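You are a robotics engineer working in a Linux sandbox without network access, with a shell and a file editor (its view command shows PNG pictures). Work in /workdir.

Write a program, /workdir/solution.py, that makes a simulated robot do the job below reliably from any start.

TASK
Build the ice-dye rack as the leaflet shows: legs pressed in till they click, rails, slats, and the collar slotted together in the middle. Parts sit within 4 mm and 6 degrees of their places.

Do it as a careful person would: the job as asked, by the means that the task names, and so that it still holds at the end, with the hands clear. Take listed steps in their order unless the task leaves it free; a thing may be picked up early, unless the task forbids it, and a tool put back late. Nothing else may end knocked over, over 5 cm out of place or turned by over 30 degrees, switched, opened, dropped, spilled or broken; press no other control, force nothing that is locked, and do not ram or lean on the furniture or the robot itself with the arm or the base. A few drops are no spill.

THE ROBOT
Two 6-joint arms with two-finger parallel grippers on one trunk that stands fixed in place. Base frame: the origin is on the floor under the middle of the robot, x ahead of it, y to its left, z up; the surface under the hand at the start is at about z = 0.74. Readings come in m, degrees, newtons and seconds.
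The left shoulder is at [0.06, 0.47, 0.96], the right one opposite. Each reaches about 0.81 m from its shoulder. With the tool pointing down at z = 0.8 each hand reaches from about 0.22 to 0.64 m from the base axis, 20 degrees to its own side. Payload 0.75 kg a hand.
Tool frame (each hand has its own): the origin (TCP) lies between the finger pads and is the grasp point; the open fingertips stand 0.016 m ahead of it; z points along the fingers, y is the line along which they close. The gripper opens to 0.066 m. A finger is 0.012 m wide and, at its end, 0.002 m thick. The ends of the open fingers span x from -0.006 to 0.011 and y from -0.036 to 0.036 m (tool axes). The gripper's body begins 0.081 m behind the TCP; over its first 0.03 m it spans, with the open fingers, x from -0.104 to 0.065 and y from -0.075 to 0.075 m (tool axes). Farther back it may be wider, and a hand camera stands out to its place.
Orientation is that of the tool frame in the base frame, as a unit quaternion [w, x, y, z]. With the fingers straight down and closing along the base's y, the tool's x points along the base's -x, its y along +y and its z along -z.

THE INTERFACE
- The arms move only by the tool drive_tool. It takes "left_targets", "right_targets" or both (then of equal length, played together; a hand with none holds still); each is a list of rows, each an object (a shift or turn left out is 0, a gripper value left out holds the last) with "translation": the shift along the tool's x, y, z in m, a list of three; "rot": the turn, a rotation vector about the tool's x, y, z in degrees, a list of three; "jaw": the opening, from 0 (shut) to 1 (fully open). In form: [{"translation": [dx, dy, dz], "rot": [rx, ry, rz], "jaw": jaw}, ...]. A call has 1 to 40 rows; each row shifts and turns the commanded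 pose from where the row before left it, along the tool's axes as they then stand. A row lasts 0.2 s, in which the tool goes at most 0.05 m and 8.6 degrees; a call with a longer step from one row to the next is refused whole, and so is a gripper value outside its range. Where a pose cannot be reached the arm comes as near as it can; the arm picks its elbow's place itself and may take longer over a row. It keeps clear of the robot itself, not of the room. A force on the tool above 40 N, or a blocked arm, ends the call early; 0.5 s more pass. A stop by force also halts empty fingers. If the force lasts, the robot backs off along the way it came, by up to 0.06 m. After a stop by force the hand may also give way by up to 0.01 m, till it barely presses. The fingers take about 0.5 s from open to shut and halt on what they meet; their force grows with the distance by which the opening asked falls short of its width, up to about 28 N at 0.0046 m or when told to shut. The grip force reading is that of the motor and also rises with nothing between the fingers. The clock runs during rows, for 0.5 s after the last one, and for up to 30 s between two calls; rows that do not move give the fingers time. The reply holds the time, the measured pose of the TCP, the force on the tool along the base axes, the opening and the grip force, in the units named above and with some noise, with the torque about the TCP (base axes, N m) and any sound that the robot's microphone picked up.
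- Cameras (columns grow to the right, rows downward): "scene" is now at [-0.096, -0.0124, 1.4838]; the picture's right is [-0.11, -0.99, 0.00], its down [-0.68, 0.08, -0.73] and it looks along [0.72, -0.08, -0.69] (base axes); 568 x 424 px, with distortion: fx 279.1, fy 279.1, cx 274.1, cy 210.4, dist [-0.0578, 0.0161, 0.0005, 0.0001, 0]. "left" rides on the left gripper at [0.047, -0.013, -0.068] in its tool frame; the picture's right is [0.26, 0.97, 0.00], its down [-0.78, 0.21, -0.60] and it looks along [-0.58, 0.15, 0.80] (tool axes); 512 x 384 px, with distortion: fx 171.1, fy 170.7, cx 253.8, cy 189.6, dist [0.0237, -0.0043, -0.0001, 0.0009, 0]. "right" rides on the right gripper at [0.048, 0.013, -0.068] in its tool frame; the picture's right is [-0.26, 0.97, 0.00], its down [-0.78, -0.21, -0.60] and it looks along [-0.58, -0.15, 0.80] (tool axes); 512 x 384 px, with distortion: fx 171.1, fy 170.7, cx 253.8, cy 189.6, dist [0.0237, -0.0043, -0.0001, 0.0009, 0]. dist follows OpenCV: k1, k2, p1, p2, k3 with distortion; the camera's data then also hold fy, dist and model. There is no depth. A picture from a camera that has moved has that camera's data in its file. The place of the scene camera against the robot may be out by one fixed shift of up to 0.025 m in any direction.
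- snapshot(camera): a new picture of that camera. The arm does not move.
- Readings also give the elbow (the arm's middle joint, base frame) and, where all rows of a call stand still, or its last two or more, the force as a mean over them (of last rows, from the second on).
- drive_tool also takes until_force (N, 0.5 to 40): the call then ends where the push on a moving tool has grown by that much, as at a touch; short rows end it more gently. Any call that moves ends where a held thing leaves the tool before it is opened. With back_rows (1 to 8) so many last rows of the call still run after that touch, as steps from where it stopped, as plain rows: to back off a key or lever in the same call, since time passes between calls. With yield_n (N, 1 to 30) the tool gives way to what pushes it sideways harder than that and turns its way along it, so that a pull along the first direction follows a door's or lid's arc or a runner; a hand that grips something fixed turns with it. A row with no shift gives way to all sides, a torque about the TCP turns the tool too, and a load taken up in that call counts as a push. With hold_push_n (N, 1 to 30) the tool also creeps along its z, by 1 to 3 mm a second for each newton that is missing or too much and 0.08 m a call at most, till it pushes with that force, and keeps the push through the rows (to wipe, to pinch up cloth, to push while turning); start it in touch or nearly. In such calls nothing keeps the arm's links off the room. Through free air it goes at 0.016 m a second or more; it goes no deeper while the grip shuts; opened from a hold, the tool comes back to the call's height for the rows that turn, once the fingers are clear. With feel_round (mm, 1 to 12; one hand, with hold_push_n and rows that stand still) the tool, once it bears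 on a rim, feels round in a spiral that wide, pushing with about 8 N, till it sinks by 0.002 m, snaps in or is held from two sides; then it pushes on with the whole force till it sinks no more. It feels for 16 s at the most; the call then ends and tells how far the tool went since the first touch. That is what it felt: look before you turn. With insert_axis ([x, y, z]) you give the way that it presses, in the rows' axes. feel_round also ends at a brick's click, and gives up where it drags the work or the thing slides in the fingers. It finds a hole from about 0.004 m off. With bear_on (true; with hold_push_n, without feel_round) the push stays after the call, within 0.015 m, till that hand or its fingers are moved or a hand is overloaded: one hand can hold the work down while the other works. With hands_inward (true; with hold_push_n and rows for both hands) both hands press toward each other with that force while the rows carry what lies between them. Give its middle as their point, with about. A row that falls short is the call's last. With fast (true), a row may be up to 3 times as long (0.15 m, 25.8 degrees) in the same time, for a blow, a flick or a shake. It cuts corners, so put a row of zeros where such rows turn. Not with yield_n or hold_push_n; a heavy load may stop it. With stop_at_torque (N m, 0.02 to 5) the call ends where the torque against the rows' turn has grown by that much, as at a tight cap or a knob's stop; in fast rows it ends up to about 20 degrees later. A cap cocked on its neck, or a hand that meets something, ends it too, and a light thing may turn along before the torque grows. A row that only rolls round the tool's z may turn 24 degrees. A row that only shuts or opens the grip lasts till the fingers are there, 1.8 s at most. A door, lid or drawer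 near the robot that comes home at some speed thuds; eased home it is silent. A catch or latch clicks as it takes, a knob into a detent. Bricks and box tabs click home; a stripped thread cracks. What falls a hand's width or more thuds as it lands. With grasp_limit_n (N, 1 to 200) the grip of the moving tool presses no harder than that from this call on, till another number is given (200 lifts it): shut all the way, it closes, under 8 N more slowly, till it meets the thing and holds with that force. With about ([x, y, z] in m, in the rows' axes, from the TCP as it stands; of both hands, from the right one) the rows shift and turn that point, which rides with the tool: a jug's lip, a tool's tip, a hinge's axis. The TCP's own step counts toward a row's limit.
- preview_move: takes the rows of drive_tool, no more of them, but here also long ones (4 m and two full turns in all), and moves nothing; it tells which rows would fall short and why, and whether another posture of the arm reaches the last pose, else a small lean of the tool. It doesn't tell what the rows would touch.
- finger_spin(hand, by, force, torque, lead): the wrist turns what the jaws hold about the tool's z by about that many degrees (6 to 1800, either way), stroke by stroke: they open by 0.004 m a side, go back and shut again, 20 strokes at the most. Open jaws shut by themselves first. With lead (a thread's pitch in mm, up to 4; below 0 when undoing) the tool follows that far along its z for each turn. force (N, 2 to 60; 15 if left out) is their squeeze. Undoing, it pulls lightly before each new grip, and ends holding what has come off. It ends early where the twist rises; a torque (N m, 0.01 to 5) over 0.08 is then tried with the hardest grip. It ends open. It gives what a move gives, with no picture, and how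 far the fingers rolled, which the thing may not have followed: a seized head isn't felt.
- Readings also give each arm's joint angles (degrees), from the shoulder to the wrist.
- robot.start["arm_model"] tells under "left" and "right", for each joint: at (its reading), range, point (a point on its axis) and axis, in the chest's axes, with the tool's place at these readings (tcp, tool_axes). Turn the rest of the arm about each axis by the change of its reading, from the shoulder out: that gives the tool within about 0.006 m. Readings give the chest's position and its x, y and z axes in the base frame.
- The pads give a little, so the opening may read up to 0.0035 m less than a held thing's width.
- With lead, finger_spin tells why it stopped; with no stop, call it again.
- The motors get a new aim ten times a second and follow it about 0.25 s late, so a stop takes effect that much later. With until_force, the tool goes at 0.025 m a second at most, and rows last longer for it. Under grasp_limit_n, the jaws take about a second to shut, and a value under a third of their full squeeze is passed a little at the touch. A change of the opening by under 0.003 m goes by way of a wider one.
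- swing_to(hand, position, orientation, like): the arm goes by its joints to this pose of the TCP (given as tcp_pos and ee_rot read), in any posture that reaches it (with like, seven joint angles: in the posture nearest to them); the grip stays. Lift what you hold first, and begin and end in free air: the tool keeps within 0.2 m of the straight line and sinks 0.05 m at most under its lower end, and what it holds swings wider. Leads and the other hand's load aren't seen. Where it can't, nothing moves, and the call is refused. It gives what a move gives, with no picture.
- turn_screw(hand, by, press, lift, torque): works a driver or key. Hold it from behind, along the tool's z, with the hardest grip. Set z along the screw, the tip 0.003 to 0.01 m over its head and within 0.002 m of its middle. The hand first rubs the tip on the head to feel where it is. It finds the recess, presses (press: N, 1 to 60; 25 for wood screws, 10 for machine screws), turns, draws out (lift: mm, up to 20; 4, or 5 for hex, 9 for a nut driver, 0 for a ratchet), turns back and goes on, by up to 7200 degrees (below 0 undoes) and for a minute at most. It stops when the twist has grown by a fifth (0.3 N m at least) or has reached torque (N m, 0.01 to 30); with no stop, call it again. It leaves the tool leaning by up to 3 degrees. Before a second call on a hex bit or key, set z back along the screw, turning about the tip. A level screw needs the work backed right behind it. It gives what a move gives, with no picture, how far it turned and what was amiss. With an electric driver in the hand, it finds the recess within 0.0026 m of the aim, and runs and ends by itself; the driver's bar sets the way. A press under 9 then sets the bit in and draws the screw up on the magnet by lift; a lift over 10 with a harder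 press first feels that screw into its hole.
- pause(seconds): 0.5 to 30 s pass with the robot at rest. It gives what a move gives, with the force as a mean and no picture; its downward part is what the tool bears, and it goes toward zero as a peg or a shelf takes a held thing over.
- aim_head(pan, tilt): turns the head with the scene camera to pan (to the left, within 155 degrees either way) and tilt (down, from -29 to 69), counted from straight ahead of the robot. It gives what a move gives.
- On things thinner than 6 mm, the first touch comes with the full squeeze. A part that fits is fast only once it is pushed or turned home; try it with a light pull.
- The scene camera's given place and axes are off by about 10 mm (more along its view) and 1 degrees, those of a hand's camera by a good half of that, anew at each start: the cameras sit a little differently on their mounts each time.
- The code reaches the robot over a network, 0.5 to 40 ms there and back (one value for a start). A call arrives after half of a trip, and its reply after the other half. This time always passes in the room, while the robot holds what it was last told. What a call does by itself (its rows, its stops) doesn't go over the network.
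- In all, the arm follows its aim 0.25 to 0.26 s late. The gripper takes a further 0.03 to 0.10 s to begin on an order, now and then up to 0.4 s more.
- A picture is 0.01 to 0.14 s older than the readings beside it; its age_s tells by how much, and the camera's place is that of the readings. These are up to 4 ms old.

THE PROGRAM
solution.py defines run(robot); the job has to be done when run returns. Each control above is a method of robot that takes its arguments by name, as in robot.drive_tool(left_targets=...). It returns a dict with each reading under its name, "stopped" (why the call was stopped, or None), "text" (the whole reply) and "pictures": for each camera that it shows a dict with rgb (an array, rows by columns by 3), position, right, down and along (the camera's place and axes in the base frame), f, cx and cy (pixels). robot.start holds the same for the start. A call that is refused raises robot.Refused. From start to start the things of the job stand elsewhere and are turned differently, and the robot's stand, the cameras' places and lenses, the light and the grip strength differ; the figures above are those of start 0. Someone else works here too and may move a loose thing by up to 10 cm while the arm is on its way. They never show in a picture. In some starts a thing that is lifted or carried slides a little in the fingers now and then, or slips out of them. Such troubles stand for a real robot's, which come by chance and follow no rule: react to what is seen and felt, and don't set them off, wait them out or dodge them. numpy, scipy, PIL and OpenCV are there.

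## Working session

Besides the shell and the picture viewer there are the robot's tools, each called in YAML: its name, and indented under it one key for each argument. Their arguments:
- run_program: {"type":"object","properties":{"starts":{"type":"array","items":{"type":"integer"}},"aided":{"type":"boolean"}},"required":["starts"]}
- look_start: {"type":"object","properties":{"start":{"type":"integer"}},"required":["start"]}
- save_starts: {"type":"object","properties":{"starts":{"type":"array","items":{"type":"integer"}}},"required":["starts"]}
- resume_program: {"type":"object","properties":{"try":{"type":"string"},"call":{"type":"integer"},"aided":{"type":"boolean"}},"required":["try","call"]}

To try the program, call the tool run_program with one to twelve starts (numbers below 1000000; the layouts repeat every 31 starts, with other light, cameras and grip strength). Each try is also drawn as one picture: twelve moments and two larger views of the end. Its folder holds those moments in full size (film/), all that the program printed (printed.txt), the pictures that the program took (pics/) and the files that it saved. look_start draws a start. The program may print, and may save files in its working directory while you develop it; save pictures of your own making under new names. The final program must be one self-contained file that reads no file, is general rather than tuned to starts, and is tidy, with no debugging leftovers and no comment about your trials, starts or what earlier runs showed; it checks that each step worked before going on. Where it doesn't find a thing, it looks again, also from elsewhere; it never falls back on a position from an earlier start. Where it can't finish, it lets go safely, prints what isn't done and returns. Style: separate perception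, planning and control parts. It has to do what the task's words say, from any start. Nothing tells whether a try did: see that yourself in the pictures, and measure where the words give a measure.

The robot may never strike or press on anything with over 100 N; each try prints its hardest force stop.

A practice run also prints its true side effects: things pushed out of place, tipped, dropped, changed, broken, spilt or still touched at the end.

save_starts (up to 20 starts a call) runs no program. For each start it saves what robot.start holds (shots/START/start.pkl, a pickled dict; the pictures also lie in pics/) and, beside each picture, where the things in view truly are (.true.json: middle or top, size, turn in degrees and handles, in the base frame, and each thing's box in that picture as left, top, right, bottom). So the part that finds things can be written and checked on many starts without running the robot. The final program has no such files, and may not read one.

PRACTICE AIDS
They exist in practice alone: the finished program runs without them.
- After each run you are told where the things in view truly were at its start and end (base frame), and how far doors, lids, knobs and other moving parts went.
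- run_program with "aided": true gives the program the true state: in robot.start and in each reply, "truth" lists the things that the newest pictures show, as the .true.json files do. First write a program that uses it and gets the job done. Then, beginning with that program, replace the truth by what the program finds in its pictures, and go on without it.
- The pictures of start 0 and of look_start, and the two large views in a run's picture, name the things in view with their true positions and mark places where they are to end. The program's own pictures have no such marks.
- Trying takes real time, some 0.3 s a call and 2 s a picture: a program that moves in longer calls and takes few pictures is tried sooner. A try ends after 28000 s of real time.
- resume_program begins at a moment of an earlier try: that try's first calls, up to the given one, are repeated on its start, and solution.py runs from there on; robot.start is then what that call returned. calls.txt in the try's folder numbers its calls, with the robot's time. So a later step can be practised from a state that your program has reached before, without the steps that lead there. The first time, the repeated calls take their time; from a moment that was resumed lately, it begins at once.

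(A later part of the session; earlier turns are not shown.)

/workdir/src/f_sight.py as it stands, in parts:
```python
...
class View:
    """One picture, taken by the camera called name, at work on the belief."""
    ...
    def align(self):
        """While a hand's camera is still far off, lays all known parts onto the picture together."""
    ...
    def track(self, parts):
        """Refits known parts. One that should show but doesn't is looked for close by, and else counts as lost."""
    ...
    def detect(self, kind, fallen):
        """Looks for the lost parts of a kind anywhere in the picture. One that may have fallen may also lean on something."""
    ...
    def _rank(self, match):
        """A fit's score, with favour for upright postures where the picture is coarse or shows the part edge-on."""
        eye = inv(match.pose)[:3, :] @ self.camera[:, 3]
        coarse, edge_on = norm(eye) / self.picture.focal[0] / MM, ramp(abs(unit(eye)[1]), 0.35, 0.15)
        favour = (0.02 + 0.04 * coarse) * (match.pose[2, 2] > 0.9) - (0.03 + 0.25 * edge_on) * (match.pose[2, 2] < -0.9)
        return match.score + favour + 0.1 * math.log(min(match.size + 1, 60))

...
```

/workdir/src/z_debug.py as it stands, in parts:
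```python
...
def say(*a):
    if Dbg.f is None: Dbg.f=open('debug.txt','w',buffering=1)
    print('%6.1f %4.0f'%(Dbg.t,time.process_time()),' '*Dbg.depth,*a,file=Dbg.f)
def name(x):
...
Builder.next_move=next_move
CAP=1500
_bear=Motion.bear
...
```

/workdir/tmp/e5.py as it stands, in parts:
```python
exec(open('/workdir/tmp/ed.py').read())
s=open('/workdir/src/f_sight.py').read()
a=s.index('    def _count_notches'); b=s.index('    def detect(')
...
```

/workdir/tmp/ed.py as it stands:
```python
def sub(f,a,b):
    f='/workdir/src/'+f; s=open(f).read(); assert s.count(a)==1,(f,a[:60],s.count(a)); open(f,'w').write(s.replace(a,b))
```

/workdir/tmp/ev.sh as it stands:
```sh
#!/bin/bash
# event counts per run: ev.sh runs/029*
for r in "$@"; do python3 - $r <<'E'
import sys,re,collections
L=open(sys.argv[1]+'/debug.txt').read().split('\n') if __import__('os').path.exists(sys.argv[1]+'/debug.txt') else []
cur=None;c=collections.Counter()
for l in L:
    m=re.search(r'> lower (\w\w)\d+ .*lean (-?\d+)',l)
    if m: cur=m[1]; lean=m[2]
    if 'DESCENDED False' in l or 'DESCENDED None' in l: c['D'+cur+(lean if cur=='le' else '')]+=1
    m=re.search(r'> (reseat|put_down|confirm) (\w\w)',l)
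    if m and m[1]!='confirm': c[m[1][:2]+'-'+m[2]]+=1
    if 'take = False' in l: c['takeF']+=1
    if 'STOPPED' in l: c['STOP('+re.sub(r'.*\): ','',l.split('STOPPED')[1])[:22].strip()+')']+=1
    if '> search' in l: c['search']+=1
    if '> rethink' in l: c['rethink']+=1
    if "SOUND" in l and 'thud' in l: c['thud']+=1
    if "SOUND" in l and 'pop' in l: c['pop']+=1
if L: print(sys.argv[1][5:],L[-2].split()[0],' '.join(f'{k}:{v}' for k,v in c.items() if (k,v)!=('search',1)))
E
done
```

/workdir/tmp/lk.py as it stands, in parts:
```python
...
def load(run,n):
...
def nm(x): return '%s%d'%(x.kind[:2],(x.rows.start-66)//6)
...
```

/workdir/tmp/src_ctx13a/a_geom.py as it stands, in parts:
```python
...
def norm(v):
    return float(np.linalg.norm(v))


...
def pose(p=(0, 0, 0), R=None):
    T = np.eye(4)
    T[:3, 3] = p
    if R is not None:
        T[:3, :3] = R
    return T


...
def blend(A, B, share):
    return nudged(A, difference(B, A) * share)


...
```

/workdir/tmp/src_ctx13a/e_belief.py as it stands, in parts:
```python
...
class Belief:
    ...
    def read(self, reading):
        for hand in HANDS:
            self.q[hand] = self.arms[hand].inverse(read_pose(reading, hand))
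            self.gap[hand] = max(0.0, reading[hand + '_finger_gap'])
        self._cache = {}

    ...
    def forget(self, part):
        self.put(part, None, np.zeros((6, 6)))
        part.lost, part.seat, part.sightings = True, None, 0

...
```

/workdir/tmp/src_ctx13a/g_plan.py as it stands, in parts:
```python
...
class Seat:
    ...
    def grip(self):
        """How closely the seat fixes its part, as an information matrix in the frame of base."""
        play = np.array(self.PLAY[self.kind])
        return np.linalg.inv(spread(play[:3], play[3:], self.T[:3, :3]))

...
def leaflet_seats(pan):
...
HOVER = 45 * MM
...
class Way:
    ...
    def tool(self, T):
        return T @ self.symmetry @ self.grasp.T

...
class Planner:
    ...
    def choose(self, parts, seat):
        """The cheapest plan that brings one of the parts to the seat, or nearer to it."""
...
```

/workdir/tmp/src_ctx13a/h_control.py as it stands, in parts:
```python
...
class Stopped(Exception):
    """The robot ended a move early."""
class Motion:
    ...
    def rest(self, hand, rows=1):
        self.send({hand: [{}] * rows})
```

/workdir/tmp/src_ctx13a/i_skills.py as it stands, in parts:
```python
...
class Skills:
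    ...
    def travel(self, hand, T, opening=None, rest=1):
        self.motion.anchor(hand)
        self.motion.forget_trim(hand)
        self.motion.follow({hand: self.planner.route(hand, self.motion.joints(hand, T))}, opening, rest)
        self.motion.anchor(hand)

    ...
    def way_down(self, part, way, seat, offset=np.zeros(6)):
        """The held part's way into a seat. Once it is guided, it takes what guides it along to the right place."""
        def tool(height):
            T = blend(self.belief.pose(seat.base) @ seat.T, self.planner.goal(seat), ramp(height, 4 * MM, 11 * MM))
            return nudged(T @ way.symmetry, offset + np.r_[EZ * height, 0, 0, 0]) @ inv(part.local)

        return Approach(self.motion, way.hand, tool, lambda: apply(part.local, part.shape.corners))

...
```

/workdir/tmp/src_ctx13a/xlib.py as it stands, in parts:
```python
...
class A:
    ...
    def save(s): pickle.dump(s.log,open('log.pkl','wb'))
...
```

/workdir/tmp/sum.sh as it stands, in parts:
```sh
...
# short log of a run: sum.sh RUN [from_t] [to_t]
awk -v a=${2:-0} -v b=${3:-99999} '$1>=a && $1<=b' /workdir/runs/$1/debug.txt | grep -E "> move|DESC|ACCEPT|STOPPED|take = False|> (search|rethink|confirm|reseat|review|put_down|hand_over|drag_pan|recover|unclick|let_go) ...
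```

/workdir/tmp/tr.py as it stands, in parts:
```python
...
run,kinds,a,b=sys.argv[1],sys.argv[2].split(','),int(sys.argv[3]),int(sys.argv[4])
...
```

```bash
cd /workdir && cat > tmp/e6.py <<'E'
exec(open('/workdir/tmp/ed.py').read())
sub('f_sight.py',"(match.pose[2, 2] > 0.9) - (0.03 + 0.25 * edge_on) * (match.pose[2, 2] < -0.9)","(match.pose[2, 2] > 0.75) - (0.03 + 0.25 * edge_on) * (match.pose[2, 2] < -0.75)")
E
python3 tmp/e6.py; cat > tmp/ln3.py <<'E'
exec(open('/workdir/tmp/lk.py').read())
run,nme=sys.argv[1:3]
for n in map(int,sys.argv[3:]):
    b,camera,data,parts,search,truth=load(run,n)
    p=next(x for x in b.parts if nm(x)==nme); b.forget(p)
    v=View(b,camera,data); v.align(); v.track(b.parts); v.detect(p.kind,True)
    seats=[s for s in leaflet_seats(b.pan) if s.kind==p.kind]
    for q in b.parts:
        if q.seat: q.seat=min((s for s in leaflet_seats(b.pan) if s.kind==q.kind),key=lambda s:norm(s.T-q.seat.T))
    pl=Planner(b)
    for s in seats:
        plan=pl.choose([p],s); print(n,s.T[:2,3],plan.cost,plan.pick and (plan.pick.hand,plan.pick.grasp.T[:3,3]*1000,plan.taker is not None,plan.seat is s))
E
timeout 300 python3 tmp/ln3.py 035_start730 ra2 57 119; cat > src/y_faults.py <<'E'


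# ---------------- test layer: lets go of chosen parts near the rack (never part of the final program) ----------------
import os as _os
_rng=np.random.default_rng(int(re.findall(r'\d+',_os.getcwd())[-1]) if re.findall(r'\d+',_os.getcwd()) else 0)
FAULTS={'rail':int(_rng.integers(1,3)),'slat':int(_rng.integers(1,6)),['long wall','short wall'][_rng.integers(2)]:int(_rng.integers(1,3))}
_seen=collections.Counter(); _lower=Skills.lower
def lower(self,part,way,seat,offset):
    _seen[part.kind]+=bool(seat.base)
    if seat.base and FAULTS.get(part.kind)==_seen[part.kind]:
        hover=self.way_down(part,way,seat,offset).tool(seat.entry+HOVER); now=self.belief.pose(way.hand)
        T=blend(hover,now,_rng.uniform(0.05,0.4)); T[2,3]=hover[2,3]
        self.travel(way.hand,T); say('TEST DROP',name(part),name(self.belief.pose(part)))
        self.motion.grip(way.hand,self.grasp.width+10); self.motion.rest(way.hand,3); self.motion.grip(way.hand,0)
        raise Stopped('test drop')
    return _lower(self,part,way,seat,offset)
Skills.lower=lower
E
sed -i 's/^CAP=1500/CAP=2000/' src/z_debug.py; cat mk.sh; ./mk.sh src/y_faults.py src/z_debug.py; sed -n 1,40p tmp/mock.py | cut -c1-160
```

```text
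57 [ 0.   -0.07] 1.721510401732109 ('left', array([-29.56,   0.  ,  10.38]), False, True)
57 [0.   0.07] 1.2619514174238482 ('right', array([-19.69,   0.  ,  10.04]), False, True)
119 [ 0.   -0.07] 1.7366969858962191 ('left', array([-29.56,   0.  ,  10.38]), False, True)
119 [0.   0.07] 1.2306843731903938 ('right', array([-19.69,   0.  ,  10.04]), False, True)
#!/bin/bash
# usage: mk.sh [extra files...]  -> solution.py
cat src/[a-w]_*.py "$@" > solution.py && python3 -c "import ast;ast.parse(open('solution.py').read())"
# kinematic mock of the robot: exercises the job logic only.  usage: mock.py TROUBLE LAYOUT...
import sys; _argv=sys.argv; sys.argv=['x']
exec(open('/workdir/tmp/p1.py').read())
os.makedirs('/workdir/tmp/mockrun',exist_ok=True); os.chdir('/workdir/tmp/mockrun')
TROUBLE=float(_argv[1])
class Refused(Exception): pass
class FakeMatch: good=True; clear=True; seen=1.0; score=0.9
class FakeView:
    def __init__(s,parts): s.matches={p:FakeMatch() for p in parts if p.local is not None and not p.lost}
class Robot:
    Refused=Refused
    def __init__(s,layout):
        s.start=pickle.load(open(f'/workdir/shots/{layout}/start.pkl','rb')); s.truth=truth_belief(layout); s.t=0; s.gap={h:0.066 for h in HANDS}
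        s.rng=np.random.default_rng(layout); s.hidden=[]; s.first=True; s.snapped=set()
    def aim_head(s,**k): pass
    def snapshot(s,camera): return {'pictures':{camera:{'rgb':np.zeros((4,4,3))}}}
    def swing_to(s,hand,position,orientation,like): assert len(like)==7; return s.drive_tool(**{hand+'_targets':[{}]})
    def drive_tool(s,**k):
        B=Dbg.b; b=B.belief; r={'stopped':None,'text':''}; s.t+=0.5+0.2*max(map(len,k.values())); r['t']=s.t
        for key,rows in k.items():
            assert 1<=len(rows)<=40
            h=key.split('_')[0]
            for row in rows:
                assert norm(row.get('translation',0))<=0.05 and norm(row.get('rot',0))<=8.6
                if 'jaw' in row:
                    assert 0<=row['jaw']<=1
                    s.gap[h]=row['jaw']*0.066
                    if row['jaw']==0 and s.rng.random()>TROUBLE: s.gap[h]=(s.way.grasp.width-1.5)*MM
        held=b.held()
        if held and s.rng.random()<TROUBLE/10:
            s.gap[held.parent]=0; r['stopped']='slip'
            pl=next(B.planner.free_places(held,RESTING[held.kind][s.rng.integers(len(RESTING[held.kind]))],b.pose(held)[:2,3]))[1]
            s.hidden.append((held.kind,pl.T))
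        elif s.rng.random()<TROUBLE/50: r['stopped']='force'
        for h in HANDS:
            T=b.arms[h].forward(B.motion.goal[h]); x,y,z,w=Rotation.from_matrix(T[:3,:3]).as_quat()
            r[h+'_tcp_pos']=T[:3,3]; r[h+'_ee_rot']=[w,x,y,z]; r[h+'_finger_gap']=s.gap[h]; r[h+'_ft_force']=[0,0,0]; r[h+'_joint angles']=[0]*7
        if held and held.kind=='leg' and any(B.planner.off_seat(held,x)[0]<0.003 for x in B.seats[:4]): r['heard']='snap'
        return r
def fake_study(self,camera,data,parts,search=()):
```

```bash
cd /workdir && sed -i 's/def fake_study(self,camera,data,parts,search=()):/def fake_study(self,camera,data,parts,search=(),fallen=False):/' tmp/mock.py && timeout 900 python3 tmp/mock.py 0.07 3 2>&1 | tail -3; grep -c "TEST DROP" solution.py
```

```text
3 The rack is built.
   sim 730 s, cpu 11 s
1
```

run_program:
  starts: [744,747,750,753,756,760,764,770]
  aided: true

```text
start 744: the program ran to its end; ended at 585 s after 469 calls; force stops 0; side effects: rack slat on the floor; picture: runs/036_start744/film.png
truly, at the start (base frame, m): drip pan middle [0.485, -0.026, 0.761], turned 173.0 degrees; notched rail middle [0.367, 0.29, 0.76], turned -90.0 degrees; notched rail middle [0.422, 0.29, 0.76], turned -90.0 degrees; rack slat middle [0.569, 0.39, 0.761], turned -90.0 degrees; rack slat middle [0.306, 0.323, 0.746], turned 0.0 degrees; rack slat middle [0.607, 0.301, 0.761], turned -98.0 degrees; rack slat middle [0.557, 0.25, 0.761], turned -90.0 degrees; rack slat middle [0.557, 0.205, 0.761], turned -90.0 degrees; long collar wall middle [0.349, -0.276, 0.769], turned -110.0 degrees; short collar wall middle [0.569, -0.274, 0.769], turned 177.0 degrees; long collar wall middle [0.54, -0.423, 0.767], turned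 99.0 degrees; short collar wall middle [0.708, -0.293, 0.749], turned -76.0 degrees; rack leg middle [0.619, 0.166, 0.781], turned 78.0 degrees; rack leg middle [0.412, -0.318, 0.781], turned 144.0 degrees; rack leg middle [0.561, 0.151, 0.781], turned -79.0 degrees; rack leg middle [0.309, -0.143, 0.772], turned 94.0 degrees
truly, at the end (base frame, m): drip pan middle [0.485, -0.026, 0.761], turned 173.0 degrees; notched rail middle [0.476, -0.092, 0.821], turned 173.0 degrees; notched rail middle [0.492, 0.041, 0.821], turned 173.0 degrees; rack slat middle [0.484, -0.027, 0.83], turned 173.0 degrees; rack slat middle [0.449, -0.022, 0.83], turned 173.0 degrees; rack slat middle [0.413, -0.016, 0.83], turned 173.0 degrees; rack slat middle [0.555, -0.033, 0.83], turned 173.0 degrees; long collar wall middle [0.349, -0.276, 0.769], turned -110.0 degrees; short collar wall middle [0.569, -0.274, 0.769], turned 177.0 degrees; long collar wall middle [0.54, -0.423, 0.767], turned 99.0 degrees; short collar wall middle [0.708, -0.293, 0.749], turned -76.0 degrees; rack leg middle [0.372, -0.08, 0.791], turned 88.0 degrees; rack leg middle [0.389, 0.055, 0.791], turned 108.0 degrees; rack leg middle [0.58, -0.106, 0.791], turned 28.0 degrees; bandana middle [0.686, -0.46, 0.765], its own corners [[0.665, -0.48, 0.741], [0.592, -0.407, 0.747], [0.672, -0.509, 0.765], [0.808, -0.466, 0.741]], 17% lying open; tie-dyed t-shirt middle [0.677, 0.547, 0.772], its own corners (two of the hem, then the upper outer ends) [[0.673, 0.626, 0.741], [0.681, 0.554, 0.741], [0.579, 0.498, 0.741], [0.754, 0.602, 0.741]], the middle of its top edge [0.654, 0.463, 0.745], 21% lying open
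Not done: 1 x slat, 2 x long wall, 2 x short wall

start 747: the program ran to its end; ended at 885 s after 785 calls; force stops 0; side effects: none; picture: runs/036_start747/film.png
truly, at the start (base frame, m): drip pan middle [0.478, -0.035, 0.761], turned -90.0 degrees; notched rail middle [0.31, 0.287, 0.76], turned 86.0 degrees; notched rail middle [0.372, 0.24, 0.76], turned -90.0 degrees; rack slat middle [0.507, 0.335, 0.761], turned -90.0 degrees; rack slat middle [0.507, 0.29, 0.761], turned -90.0 degrees; rack slat middle [0.507, 0.245, 0.761], turned -90.0 degrees; rack slat middle [0.507, 0.2, 0.761], turned -90.0 degrees; rack slat middle [0.507, 0.155, 0.761], turned -90.0 degrees; long collar wall middle [0.332, -0.011, 0.769], turned 90.0 degrees; short collar wall middle [0.586, -0.349, 0.769], turned -155.0 degrees; long collar wall middle [0.363, -0.353, 0.769], turned -64.0 degrees; short collar wall middle [0.474, -0.406, 0.769], turned -70.0 degrees; rack leg middle [0.546, -0.429, 0.781], turned 169.0 degrees; rack leg middle [0.292, 0.005, 0.781], turned 145.0 degrees; rack leg middle [0.341, -0.221, 0.781], turned 4.0 degrees; rack leg middle [0.716, -0.285, 0.772], turned -81.0 degrees
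truly, at the end (base frame, m): drip pan middle [0.384, -0.024, 0.761], turned -92.0 degrees; notched rail middle [0.453, -0.025, 0.821], turned 89.0 degrees; notched rail middle [0.317, -0.022, 0.821], turned -92.0 degrees; rack slat middle [0.383, -0.06, 0.83], turned 89.0 degrees; rack slat middle [0.385, 0.013, 0.83], turned -91.0 degrees; rack slat middle [0.385, -0.024, 0.83], turned -91.0 degrees; rack slat middle [0.386, 0.048, 0.83], turned -92.0 degrees; rack slat middle [0.384, -0.095, 0.83], turned -91.0 degrees; long collar wall middle [0.339, -0.022, 0.856], turned 89.0 degrees; short collar wall middle [0.383, -0.089, 0.856], turned 178.0 degrees; long collar wall middle [0.431, -0.025, 0.856], turned 88.0 degrees; short collar wall middle [0.386, 0.043, 0.856], turned 178.0 degrees; rack leg middle [0.319, 0.083, 0.791], turned -162.0 degrees; rack leg middle [0.313, -0.127, 0.791], turned 114.0 degrees; rack leg middle [0.455, 0.079, 0.791], turned -42.0 degrees; rack leg middle [0.449, -0.131, 0.791], turned -8.0 degrees
The rack is built.

start 750: the program ran to its end; ended at 818 s after 764 calls; force stops 0; side effects: none; picture: runs/036_start750/film.png
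truly, at the start (base frame, m): drip pan middle [0.528, -0.135, 0.761], turned -90.0 degrees; notched rail middle [0.367, 0.14, 0.76], turned -90.0 degrees; notched rail middle [0.422, 0.14, 0.76], turned -90.0 degrees; rack slat middle [0.557, 0.235, 0.761], turned -90.0 degrees; rack slat middle [0.628, 0.182, 0.76], turned -92.0 degrees; rack slat middle [0.557, 0.145, 0.761], turned -90.0 degrees; rack slat middle [0.557, 0.1, 0.761], turned -90.0 degrees; rack slat middle [0.657, -0.071, 0.755], turned 173.0 degrees; long collar wall middle [0.378, -0.41, 0.769], turned -90.0 degrees; short collar wall middle [0.668, -0.261, 0.769], turned 91.0 degrees; long collar wall middle [0.44, -0.378, 0.769], turned 93.0 degrees; short collar wall middle [0.568, -0.5, 0.769], turned -180.0 degrees; rack leg middle [0.309, -0.287, 0.772], turned 69.0 degrees; rack leg middle [0.311, -0.172, 0.772], turned 47.0 degrees; rack leg middle [0.671, -0.473, 0.781], turned -42.0 degrees; rack leg middle [0.47, -0.503, 0.781], turned 28.0 degrees
truly, at the end (base frame, m): drip pan middle [0.447, -0.143, 0.761], turned -91.0 degrees; notched rail middle [0.515, -0.143, 0.821], turned -91.0 degrees; notched rail middle [0.38, -0.142, 0.821], turned -91.0 degrees; rack slat middle [0.447, -0.107, 0.83], turned -91.0 degrees; rack slat middle [0.448, -0.142, 0.83], turned 90.0 degrees; rack slat middle [0.447, -0.178, 0.83], turned 89.0 degrees; rack slat middle [0.445, -0.214, 0.83], turned 90.0 degrees; rack slat middle [0.449, -0.071, 0.83], turned 89.0 degrees; long collar wall middle [0.493, -0.144, 0.856], turned -91.0 degrees; short collar wall middle [0.446, -0.208, 0.856], turned -1.0 degrees; long collar wall middle [0.401, -0.142, 0.856], turned 89.0 degrees; short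 collar wall middle [0.448, -0.077, 0.856], turned 179.0 degrees; rack leg middle [0.377, -0.246, 0.791], turned 69.0 degrees; rack leg middle [0.517, -0.039, 0.791], turned -15.0 degrees; rack leg middle [0.513, -0.249, 0.791], turned -13.0 degrees; rack leg middle [0.381, -0.037, 0.791], turned 72.0 degrees
The rack is built.

start 753: the program ran to its end; ended at 1560 s after 1145 calls; force stops 0; side effects: none; picture: runs/036_start753/film.png
truly, at the start (base frame, m): drip pan middle [0.477, -0.135, 0.761], turned -90.0 degrees; notched rail middle [0.328, 0.04, 0.76], turned 93.0 degrees; notched rail middle [0.372, 0.14, 0.76], turned -90.0 degrees; rack slat middle [0.507, 0.235, 0.761], turned -90.0 degrees; rack slat middle [0.507, 0.19, 0.761], turned -90.0 degrees; rack slat middle [0.507, 0.145, 0.761], turned -90.0 degrees; rack slat middle [0.507, 0.1, 0.761], turned -90.0 degrees; rack slat middle [0.507, 0.055, 0.761], turned -90.0 degrees; long collar wall middle [0.315, -0.407, 0.769], turned -104.0 degrees; short collar wall middle [0.517, -0.44, 0.769], turned -180.0 degrees; long collar wall middle [0.392, -0.41, 0.769], turned -90.0 degrees; short collar wall middle [0.474, -0.536, 0.769], turned 118.0 degrees; rack leg middle [0.617, -0.233, 0.781], turned 8.0 degrees; rack leg middle [0.328, -0.127, 0.781], turned -133.0 degrees; rack leg middle [0.604, -0.281, 0.781], turned 9.0 degrees; rack leg middle [0.298, -0.213, 0.781], turned 113.0 degrees
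truly, at the end (base frame, m): drip pan middle [0.478, -0.135, 0.761], turned -90.0 degrees; notched rail middle [0.547, -0.134, 0.821], turned 90.0 degrees; notched rail middle [0.41, -0.135, 0.821], turned -90.0 degrees; rack slat middle [0.478, -0.063, 0.83], turned -89.0 degrees; rack slat middle [0.478, -0.098, 0.83], turned 90.0 degrees; rack slat middle [0.478, -0.17, 0.83], turned 91.0 degrees; rack slat middle [0.478, -0.206, 0.83], turned 90.0 degrees; rack slat middle [0.478, -0.134, 0.83], turned -89.0 degrees; long collar wall middle [0.525, -0.133, 0.856], turned 90.0 degrees; short collar wall middle [0.518, -0.44, 0.769], turned 180.0 degrees; long collar wall middle [0.469, -0.287, 0.765], turned -180.0 degrees; short collar wall middle [0.474, -0.536, 0.769], turned 118.0 degrees; rack leg middle [0.411, -0.24, 0.791], turned 68.0 degrees; rack leg middle [0.41, -0.03, 0.791], turned -103.0 degrees; rack leg middle [0.546, -0.029, 0.791], turned 78.0 degrees; rack leg middle [0.547, -0.239, 0.791], turned 99.0 degrees
Not done: 1 x long wall, 2 x short wall

start 756: the program ran to its end; ended at 1067 s after 714 calls; force stops 0; side effects: none; picture: runs/036_start756/film.png
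truly, at the start (base frame, m): drip pan middle [0.528, -0.035, 0.761], turned -90.0 degrees; notched rail middle [0.367, 0.24, 0.76], turned -90.0 degrees; notched rail middle [0.425, 0.387, 0.759], turned 89.0 degrees; rack slat middle [0.557, 0.335, 0.761], turned -90.0 degrees; rack slat middle [0.557, 0.29, 0.761], turned -90.0 degrees; rack slat middle [0.557, 0.245, 0.761], turned -90.0 degrees; rack slat middle [0.557, 0.2, 0.761], turned -90.0 degrees; rack slat middle [0.557, 0.155, 0.761], turned -90.0 degrees; long collar wall middle [0.347, -0.363, 0.769], turned -98.0 degrees; short collar wall middle [0.383, -0.106, 0.769], turned 72.0 degrees; long collar wall middle [0.447, -0.28, 0.769], turned 99.0 degrees; short collar wall middle [0.466, -0.492, 0.76], turned 20.0 degrees; rack leg middle [0.567, -0.208, 0.781], turned 90.0 degrees; rack leg middle [0.498, -0.273, 0.781], turned 101.0 degrees; rack leg middle [0.643, -0.281, 0.781], turned -55.0 degrees; rack leg middle [0.666, -0.19, 0.781], turned 77.0 degrees
truly, at the end (base frame, m): drip pan middle [0.431, -0.04, 0.761], turned -91.0 degrees; notched rail middle [0.364, -0.039, 0.821], turned 89.0 degrees; notched rail middle [0.5, -0.041, 0.821], turned -91.0 degrees; rack slat middle [0.432, 0.032, 0.83], turned 128.0 degrees; rack slat middle [0.432, -0.04, 0.83], turned -91.0 degrees; rack slat middle [0.432, -0.076, 0.83], turned -91.0 degrees; rack slat middle [0.416, -0.005, 0.806], turned -91.0 degrees; rack slat middle [0.431, -0.111, 0.83], turned 89.0 degrees; long collar wall middle [0.347, -0.363, 0.769], turned -98.0 degrees; short collar wall middle [0.568, -0.344, 0.769], turned -1.0 degrees; long collar wall middle [0.447, -0.28, 0.769], turned 99.0 degrees; short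 collar wall middle [0.466, -0.492, 0.76], turned 20.0 degrees; rack leg middle [0.365, 0.066, 0.791], turned 119.0 degrees; rack leg middle [0.362, -0.144, 0.791], turned 130.0 degrees; rack leg middle [0.501, 0.064, 0.791], turned 49.0 degrees; rack leg middle [0.498, -0.146, 0.791], turned 46.0 degrees
Not done: 1 x slat, 2 x long wall, 2 x short wall

start 760: the program ran to its end; ended at 1430 s after 1136 calls; force stops 0; side effects: none; picture: runs/036_start760/film.png
truly, at the start (base frame, m): drip pan middle [0.527, 0.015, 0.761], turned -90.0 degrees; notched rail middle [0.367, 0.29, 0.76], turned -90.0 degrees; notched rail middle [0.427, 0.374, 0.76], turned -89.0 degrees; rack slat middle [0.642, 0.415, 0.755], turned -90.0 degrees; rack slat middle [0.557, 0.34, 0.761], turned -90.0 degrees; rack slat middle [0.557, 0.295, 0.761], turned -90.0 degrees; rack slat middle [0.308, 0.348, 0.746], turned 3.0 degrees; rack slat middle [0.557, 0.205, 0.761], turned -90.0 degrees; long collar wall middle [0.362, -0.09, 0.769], turned 73.0 degrees; short collar wall middle [0.548, -0.357, 0.769], turned -101.0 degrees; long collar wall middle [0.384, -0.349, 0.769], turned -89.0 degrees; short collar wall middle [0.654, -0.352, 0.769], turned 3.0 degrees; rack leg middle [0.694, -0.278, 0.772], turned 114.0 degrees; rack leg middle [0.582, -0.171, 0.781], turned 42.0 degrees; rack leg middle [0.332, -0.23, 0.781], turned 61.0 degrees; rack leg middle [0.504, -0.38, 0.781], turned -98.0 degrees
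truly, at the end (base frame, m): drip pan middle [0.431, 0.008, 0.761], turned -91.0 degrees; notched rail middle [0.5, 0.008, 0.821], turned 89.0 degrees; notched rail middle [0.364, 0.011, 0.821], turned -91.0 degrees; rack slat middle [0.433, 0.045, 0.83], turned -91.0 degrees; rack slat middle [0.431, 0.009, 0.83], turned 89.0 degrees; rack slat middle [0.433, 0.081, 0.83], turned -91.0 degrees; rack slat middle [0.43, -0.063, 0.83], turned -91.0 degrees; rack slat middle [0.431, -0.027, 0.83], turned -91.0 degrees; long collar wall middle [0.385, 0.009, 0.856], turned -91.0 degrees; short collar wall middle [0.432, 0.074, 0.856], turned -1.0 degrees; long collar wall middle [0.477, 0.006, 0.856], turned -91.0 degrees; short collar wall middle [0.43, -0.058, 0.856], turned -2.0 degrees; rack leg middle [0.497, -0.098, 0.791], turned 174.0 degrees; rack leg middle [0.366, 0.115, 0.791], turned 41.0 degrees; rack leg middle [0.502, 0.112, 0.791], turned -121.0 degrees; rack leg middle [0.361, -0.095, 0.791], turned -69.0 degrees
The rack is built.

start 764: the program ran to its end; ended at 906 s after 667 calls; force stops 0; side effects: none; picture: runs/036_start764/film.png
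truly, at the start (base frame, m): drip pan middle [0.436, -0.068, 0.761], turned -2.0 degrees; notched rail middle [0.317, 0.24, 0.76], turned -90.0 degrees; notched rail middle [0.372, 0.24, 0.76], turned -90.0 degrees; rack slat middle [0.507, 0.335, 0.761], turned -90.0 degrees; rack slat middle [0.507, 0.29, 0.761], turned -90.0 degrees; rack slat middle [0.579, 0.239, 0.76], turned -98.0 degrees; rack slat middle [0.507, 0.2, 0.761], turned -90.0 degrees; rack slat middle [0.507, 0.155, 0.761], turned -90.0 degrees; long collar wall middle [0.422, -0.378, 0.769], turned -178.0 degrees; short collar wall middle [0.441, -0.193, 0.769], turned 4.0 degrees; long collar wall middle [0.444, -0.341, 0.769], turned -179.0 degrees; short collar wall middle [0.424, -0.469, 0.765], turned 153.0 degrees; rack leg middle [0.297, -0.287, 0.781], turned -98.0 degrees; rack leg middle [0.431, -0.244, 0.781], turned -179.0 degrees; rack leg middle [0.534, -0.4, 0.781], turned -89.0 degrees; rack leg middle [0.663, -0.36, 0.749], turned -92.0 degrees
truly, at the end (base frame, m): drip pan middle [0.435, -0.07, 0.761], turned -2.0 degrees; notched rail middle [0.434, -0.137, 0.821], turned 179.0 degrees; notched rail middle [0.437, -0.002, 0.821], turned 178.0 degrees; rack slat middle [0.4, -0.07, 0.83], turned -1.0 degrees; rack slat middle [0.521, -0.053, 0.834], turned -166.0 degrees; rack slat middle [0.436, -0.072, 0.83], turned 179.0 degrees; rack slat middle [0.472, -0.072, 0.83], turned 179.0 degrees; rack slat middle [0.364, -0.068, 0.83], turned 179.0 degrees; long collar wall middle [0.422, -0.378, 0.769], turned -178.0 degrees; short collar wall middle [0.441, -0.193, 0.769], turned 4.0 degrees; long collar wall middle [0.444, -0.341, 0.769], turned -179.0 degrees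; short collar wall middle [0.424, -0.469, 0.765], turned 153.0 degrees; rack leg middle [0.332, 0.001, 0.791], turned -24.0 degrees; rack leg middle [0.328, -0.135, 0.791], turned -150.0 degrees; tie-dyed t-shirt middle [0.627, 0.497, 0.772], its own corners (two of the hem, then the upper outer ends) [[0.623, 0.576, 0.741], [0.631, 0.504, 0.741], [0.529, 0.448, 0.741], [0.704, 0.552, 0.741]], the middle of its top edge [0.604, 0.413, 0.745], 21% lying open; bandana middle [0.636, -0.51, 0.765], its own corners [[0.615, -0.53, 0.741], [0.542, -0.457, 0.747], [0.622, -0.56, 0.765], [0.759, -0.516, 0.741]], 17% lying open
Not done: 1 x slat, 2 x long wall, 2 x short wall

start 770: the program ran to its end; ended at 1084 s after 931 calls; force stops 0; side effects: none; picture: runs/036_start770/film.png
truly, at the start (base frame, m): drip pan middle [0.477, -0.035, 0.761], turned -90.0 degrees; notched rail middle [0.323, 0.213, 0.76], turned -98.0 degrees; notched rail middle [0.257, 0.132, 0.751], turned -91.0 degrees; rack slat middle [0.444, 0.393, 0.753], turned 147.0 degrees; rack slat middle [0.508, 0.29, 0.761], turned -90.0 degrees; rack slat middle [0.508, 0.245, 0.761], turned -90.0 degrees; rack slat middle [0.508, 0.2, 0.761], turned -90.0 degrees; rack slat middle [0.507, 0.155, 0.761], turned -90.0 degrees; long collar wall middle [0.325, -0.367, 0.769], turned -76.0 degrees; short collar wall middle [0.52, -0.266, 0.769], turned 85.0 degrees; long collar wall middle [0.287, -0.144, 0.769], turned 104.0 degrees; short collar wall middle [0.658, -0.369, 0.745], turned -91.0 degrees; rack leg middle [0.404, -0.373, 0.781], turned 12.0 degrees; rack leg middle [0.344, 0.008, 0.781], turned 13.0 degrees; rack leg middle [0.617, -0.234, 0.781], turned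 -67.0 degrees; rack leg middle [0.354, -0.098, 0.781], turned -23.0 degrees
truly, at the end (base frame, m): drip pan middle [0.383, -0.025, 0.761], turned -90.0 degrees; notched rail middle [0.451, -0.024, 0.821], turned 90.0 degrees; notched rail middle [0.315, -0.024, 0.821], turned 89.0 degrees; rack slat middle [0.384, -0.096, 0.83], turned 90.0 degrees; rack slat middle [0.384, 0.011, 0.83], turned -90.0 degrees; rack slat middle [0.383, -0.024, 0.83], turned -90.0 degrees; rack slat middle [0.384, 0.048, 0.83], turned 90.0 degrees; rack slat middle [0.384, -0.061, 0.83], turned -90.0 degrees; long collar wall middle [0.337, -0.024, 0.856], turned 89.0 degrees; short collar wall middle [0.384, 0.042, 0.856], turned 0.0 degrees; long collar wall middle [0.429, -0.024, 0.856], turned 89.0 degrees; short collar wall middle [0.383, -0.09, 0.856], turned 0.0 degrees; rack leg middle [0.451, -0.13, 0.791], turned 74.0 degrees; rack leg middle [0.316, 0.081, 0.791], turned 11.0 degrees; rack leg middle [0.452, 0.08, 0.791], turned 6.0 degrees; rack leg middle [0.315, -0.129, 0.791], turned 21.0 degrees
The rack is built.
```

```bash
cd /workdir; bash tmp/ev.sh runs/036*; grep -H "TEST DROP" runs/036*/debug.txt | sed -E 's/runs\/036_start//; s/\/debug.txt//; s/ +/ /g' ; cat > tmp/sh.sh <<'E'
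#!/bin/bash
# sh.sh RUN t0 t1 NAME [width]: the story of one part
awk -v a=$2 -v b=$3 '$1>=a && $1<=b' /workdir/runs/$1/debug.txt | grep -vE "steer|ANCHOR|grip|< move|< search|< release|cinf|< rethink" | python3 -c "
import sys,re
N='$4'.split(',')
for l in sys.stdin:
    l=re.sub(r' +',' ',l.strip()); t,_,l=l.split(' ',2)
    if l.startswith('look'):
        w=l.split(' ',3); hit=[m[0] for m in re.finditer(r'(\w\w\d+):[\d.]+/[\d.]+( bad| LOST)?',l) if m[1] in N or m[1][:2] in N or m[2]==' LOST']
        print(t,w[1],w[2][0],*hit)
    else: print(t,re.sub(r'\[ ','[',l)[:${5:-120}])
"
E
chmod +x tmp/sh.sh; python3 - <<'E'
from PIL import Image
import glob
ims=[]
for s in (744,753,756,764):
    f=sorted(glob.glob(f'/workdir/runs/036_start{s}/film/*')); print(f[-3:])
E
```

```text
036_start744 585.1 search:6 STOP(the held thing left th):1 thud:1 rethink:4
036_start747 885.0 search:4 re-sl:1
036_start750 817.8 search:4 takeF:1
036_start753 1559.7 search:20 thud:1 STOP(the held thing left th):2 Dsl:14 pu-sl:7 rethink:4
036_start756 1067.4 search:9 takeF:1 re-sl:2 Dsl:2 pu-sl:1 rethink:4
036_start760 1429.0 search:11 takeF:3 re-sl:3 Dsl:2 pu-sl:1 rethink:1
036_start764 906.4 search:13 thud:1 Dra:2 STOP(the held thing left th):1 rethink:4 takeF:4
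036_start770 1083.7 search:5 takeF:1 thud:1 Dra:4 pu-ra:1 re-sl:2
744: 233.3 33 TEST DROP ra3 [470.8 128.4 878.8]
747: 281.0 38 TEST DROP ra2 [420.9 72.5 881. ]
747: 563.5 49 TEST DROP sl12 [400.4 32.2 881.4]
747: 706.0 54 TEST DROP lo5 [ 406.3 -146.8 899.1]
750: 236.6 38 TEST DROP ra2 [390.7 -63.3 876.8]
750: 523.4 49 TEST DROP sl12 [429.5 -41.3 882.5]
750: 653.8 55 TEST DROP lo4 [ 483.5 -154.9 900.9]
753: 174.1 35 TEST DROP ra3 [ 530.8 -119.3 879. ]
753: 372.1 49 TEST DROP sl13 [ 476.3 -179. 881.5]
753:1483.7 574 TEST DROP lo5 [ 479.2 -235.4 899.3]
756: 269.9 37 TEST DROP ra2 [365.4 17.6 878.3]
756: 427.5 56 TEST DROP sl12 [469.9 -4.1 881.3]
760: 258.8 35 TEST DROP ra3 [452.5 40.2 880.2]
760: 503.5 45 TEST DROP sl10 [455.4 117.4 885.1]
760: 707.5 65 TEST DROP sh7 [429.1 60.8 941. ]
764: 255.6 43 TEST DROP ra2 [429. 59.9 878.1]
764: 516.4 56 TEST DROP sl10 [513.7 -46.4 887.3]
770: 348.8 45 TEST DROP ra3 [299.6 31.7 879.3]
770: 753.8 73 TEST DROP sl11 [427.6 92.3 882.6]
770: 876.3 78 TEST DROP lo5 [337.9 -62. 901.7]
['/workdir/runs/036_start744/film/09_406s.png', '/workdir/runs/036_start744/film/10_537s.png', '/workdir/runs/036_start744/film/11_585s.png']
['/workdir/runs/036_start753/film/09_1135s.png', '/workdir/runs/036_start753/film/10_1314s.png', '/workdir/runs/036_start753/film/11_1560s.png']
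['/workdir/runs/036_start756/film/09_857s.png', '/workdir/runs/036_start756/film/10_986s.png', '/workdir/runs/036_start756/film/11_1067s.png']
['/workdir/runs/036_start764/film/09_691s.png', '/workdir/runs/036_start764/film/10_817s.png', '/workdir/runs/036_start764/film/11_906s.png']
```

```bash
cd /workdir && python3 - <<'E'
from PIL import Image
import glob
ims=[Image.open(sorted(glob.glob(f'/workdir/runs/036_start{s}/film/*'))[-1]).convert('RGB') for s in (744,753,756,764)]
print(ims[0].size)
w,h=ims[0].size; s=640/w; ims=[i.resize((640,int(h*s))) for i in ims]; h=int(h*s)
o=Image.new('RGB',(1280,2*h))
for k,i in enumerate(ims): o.paste(i,((k%2)*640,(k//2)*h))
o.save('/workdir/tmp/a.png')
E
echo 744; tmp/sh.sh 036_start744 395 470 sl | head -40; python3 tmp/tr.py 036_start744 sl 55 75 | cut -c1-200
```

```text
(640, 400)
744
398.5 < take = True
400.1 > deliver sl14 seat(slat -36 0)
400.1 > lower sl14 l[site [-34.5 0. 10.6] lean 45 open 23 c1.4] seat(slat -36 0) [-0. 0. 0. 0. -0. -0.]
402.3 STOPPED stopped in row 9 (left hand): the held thing left the tool; the commanded pose is now the measured one
402.3 SOUND 'thud, thud'
402.3 > recover
406.4 > search
409.0 62 l sl12:0.85/0.9
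412.6 63 s sl10:0.94/1.0 sl11:0.91/1.0 sl12:0.96/1.0 sl13:0.94/1.0
415.6 64 l sl12:0.91/0.9
423.2 65 r sl12:0.97/0.5
427.7 66 r
431.8 67 r
435.3 68 r
439.0 69 r sl11:0.81/0.1
446.3 70 l sl11:0.89/0.2 sl12:0.96/1.0
451.1 71 l sl12:0.94/0.2
454.8 72 l sl10:0.95/0.4 sl11:0.84/0.1 sl13:0.94/0.3 sl15:0.89/1.0
454.8 > review 4
461.6 73 r sl11:0.92/0.7 sl12:0.98/0.6
467.7 74 l sl11:0.97/0.6 sl12:0.80/0.7
467.7 > move plan c0.8 sl13 l[site [-21.7 0. 14. ] lean -15 open 34 c0.1] -> l[site [-21.7 0. 14. ] lean -15 open 23 c0.6] sea
467.7 > take sl13 l[site [-21.7 0. 14. ] lean -15 open 34 c0.1]
55 362.3 sl[ -32.7 -423.1    0. ] y98.0 t0 sl[ 220.2 -324.6  -15. ] y7.0 t0 sl[ -81.2 -339.4    0. ] y89.0 t4 sl[ -38.8 -282.8    0. ] y97.0 t0 sl[-71.3  -1.7  69. ] y0.0 t0
57 373.9 sl[ 73.4   1.  123. ] y0.0 t0
58 375.9 sl[73.6 -0.  99. ] y0.0 t0
59 388.3 sl[71.7 -1.3 69. ] y0.0 t0
62 409.0 sl[ 196.2 -145.2 -755. ] y21.0 t180
```

View /workdir/tmp/a.png

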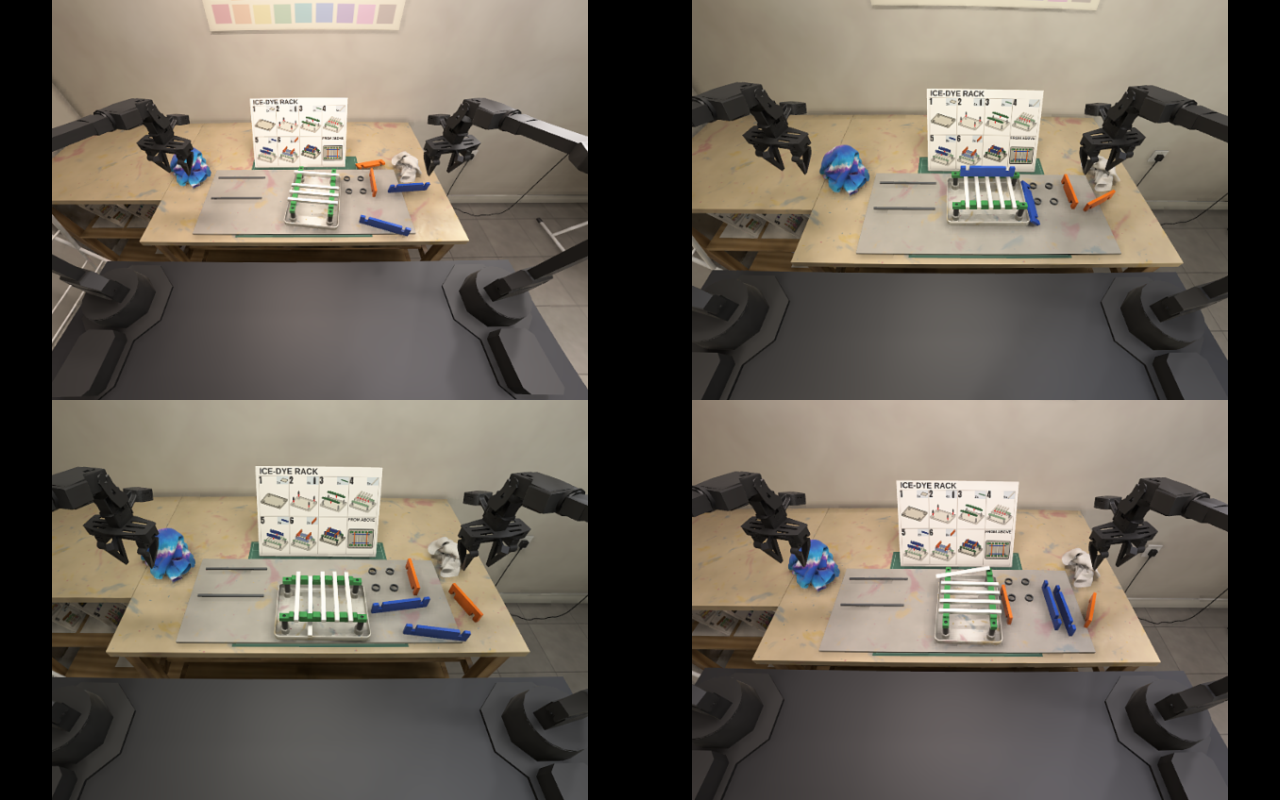

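```bash
cd /workdir && echo 764; tmp/sh.sh 036_start764 516 760 sl10,sl9,sl15,sl16 110 | awk 'NF>3 || /[<>]/' | head -70; python3 tmp/tr.py 036_start764 sl 75 200 | cut -c1-200 | tail -8
```

```text
764
516.4 TEST DROP sl10 [513.7 -46.4 887.3]
519.3 > recover
523.6 > search
581.0 > review 4
590.0 > rethink
590.0 > search
593.7 97 s sl10:0.84/0.9
593.7 > review 4
598.1 98 r sl10:0.00/0.4 bad
601.0 99 r sl10:0.13/0.7 LOST
601.0 > search
608.6 101 s sl10:0.92/1.0
608.6 < pan_place (seat(slat 72 0) seat(long wall 0 -46) seat(long wall 0 46) seat(short wall -66 0) seat(short wall
608.6 > move plan c1.6 sl10 r[site [-6.3 0. 14.9] lean -30 open 34 c0.1] -> r[site [-6.3 0. 14.9] lean -30 open 23 c
608.6 > take sl10 r[site [-6.3 0. 14.9] lean -30 open 34 c0.1]
613.9 102 r sl10:0.28/0.7 LOST
613.9 < take = False
613.9 > search
617.0 103 r sl10:0.95/0.9
617.0 > review 4
619.1 104 r sl10:0.92/0.7
622.0 105 r sl10:0.81/0.6
622.0 > move plan c0.9 sl10 r[site [-21.7 0. 14. ] lean -15 open 23 c0.3] -> r[site [-21.7 0. 14. ] lean -15 open 23
622.0 > take sl10 r[site [-21.7 0. 14. ] lean -15 open 23 c0.3]
624.4 106 r sl10:0.88/0.9
624.4 < take = False
624.4 > move plan c0.6 sl10 r[site [-26.3 0. 14.9] lean -30 open 34 c0.0] -> r[site [-26.3 0. 14.9] lean -30 open 23
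624.4 > take sl10 r[site [-26.3 0. 14.9] lean -30 open 34 c0.0]
626.1 107 r sl10:0.87/0.8
627.6 108 r sl10:0.77/0.9
634.8 < take = False
634.8 > confirm sl12 seat(slat 36 0) 2
634.8 > inspect sl12 2
644.4 > search
648.4 111 l sl12:0.26/1.0 LOST
657.0 113 l sl12:0.34/1.0 LOST
711.0 > review 4
721.3 > rethink
721.3 > search
746.2 130 r sl10:0.90/1.0
746.2 > review 4
751.8 131 r sl10:0.27/0.6 LOST
754.7 132 r sl10:0.20/0.3 LOST
754.7 > search
758.2 133 r sl10:0.88/0.8
758.2 < pan_place (seat(slat 72 0) seat(long wall 0 -46) seat(long wall 0 46) seat(short wall -66 0) seat(short wall
758.2 > move plan c1.0 sl10 r[site [29.7 0. 12.9] lean 30 open 34 c0.1] -> r[site [29.7 0. 12.9] lean 30 open 23 c0.
758.2 > take sl10 r[site [29.7 0. 12.9] lean 30 open 34 c0.1]
75 466.8 sl[-35.   -1.2  69. ] y1.0 t0 sl[ 59.4 362.3   0. ] y92.0 t0 sl[ 1.1 -2.  69. ] y1.0 t0 sl[ 55.6 270.1   0. ] y93.0 t0 sl[-71.   -0.5  69. ] y1.0 t0
77 480.3 sl[ 38.    0.3 122. ] y1.0 t1
78 481.5 sl[40.   1.4 97. ] y1.0 t1
79 495.0 sl[37.  -0.7 69. ] y1.0 t0
82 525.7 sl[78.4 17.7 75. ] y4.0 t43
109 638.4 sl[85.4 20.  73. ] y16.0 t43
```

```bash
cd /workdir && S=1 C=3 python3 tmp/lk.py 036_start764 82 84 102 103 104 106 107 108 109 111 113 130 | cut -c1-150
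```

```text
82 left bo0:0.91/0.3 pa1:0.83/0.3 ra2:0.77/0.4 ra3:0.51/0.3! sl11:0.48/0.3! sl12:0.82/1.0 sl13:0.43/0.1! sl14:0.89/0.7 le18:0.94/0.5
84 left bo0:0.93/0.3 pa1:0.79/0.3 ra2:0.75/0.4 ra3:0.48/0.3! sl11:0.47/0.3! sl12:0.81/1.0 sl13:0.43/0.1! sl14:0.74/0.7 le18:0.94/0.5
102 right sl10:0.28/0.7! pa1:0.63/0.1 sl12:0.98/0.6 sl14:0.98/0.5 ra2:0.74/0.8 le18:0.85/0.3
103 right bo0:0.92/0.3 pa1:0.66/0.4 ra2:0.72/0.7 ra3:0.69/0.5 lo4:0.81/0.1 lo5:0.93/0.4 sh8:0.94/0.9 sl10:0.95/0.9 sl11:0.94/0.9 sl12:0.98/1.0 sl13:0.
104 right bo0:0.89/0.3 pa1:0.83/0.5 ra2:0.69/0.5 ra3:0.81/0.5 lo5:0.96/0.4 sh8:0.91/1.0 sl10:0.92/0.7 sl11:0.99/1.0 sl12:0.98/0.7 sl13:0.97/0.7 sl14:0
106 right sl10:0.88/0.9 pa1:0.75/0.2 sl12:0.79/0.7 sl14:0.97/0.4 ra2:0.81/0.3 sl11:0.77/0.4
107 right sl10:0.87/0.8 pa1:0.84/0.2 sl11:0.86/0.4 sl14:0.92/0.5 sl12:0.98/0.7 ra2:0.82/0.4
108 right sl10:0.77/0.9 pa1:0.56/0.1 ra3:0.74/0.2 sl14:0.71/0.4 sl12:0.42/0.4! ra2:0.80/0.2
109 right bo0:0.85/0.3 pa1:0.73/0.4 ra2:0.70/0.6 ra3:0.79/0.5 lo5:0.95/0.3 sh8:0.93/1.0 sl11:0.98/0.6 sl12:0.93/1.0 sl13:0.83/0.8 sl14:0.99/0.9 le18:0
111 left bo0:0.89/0.3 pa1:0.74/0.4 ra2:0.69/0.4 ra3:0.38/0.2! sl11:0.78/0.3 sl12:0.26/1.0! sl13:0.42/0.1! sl14:0.51/0.6! le18:0.94/0.5
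113 left bo0:0.92/0.3 pa1:0.81/0.3 ra2:0.72/0.4 ra3:0.40/0.3! sl11:0.63/0.3 sl12:0.34/1.0! sl13:0.42/0.1! sl14:0.45/0.6! le18:0.94/0.5
130 right bo0:0.82/0.3 lo4:0.86/0.4 lo5:0.91/0.2
```

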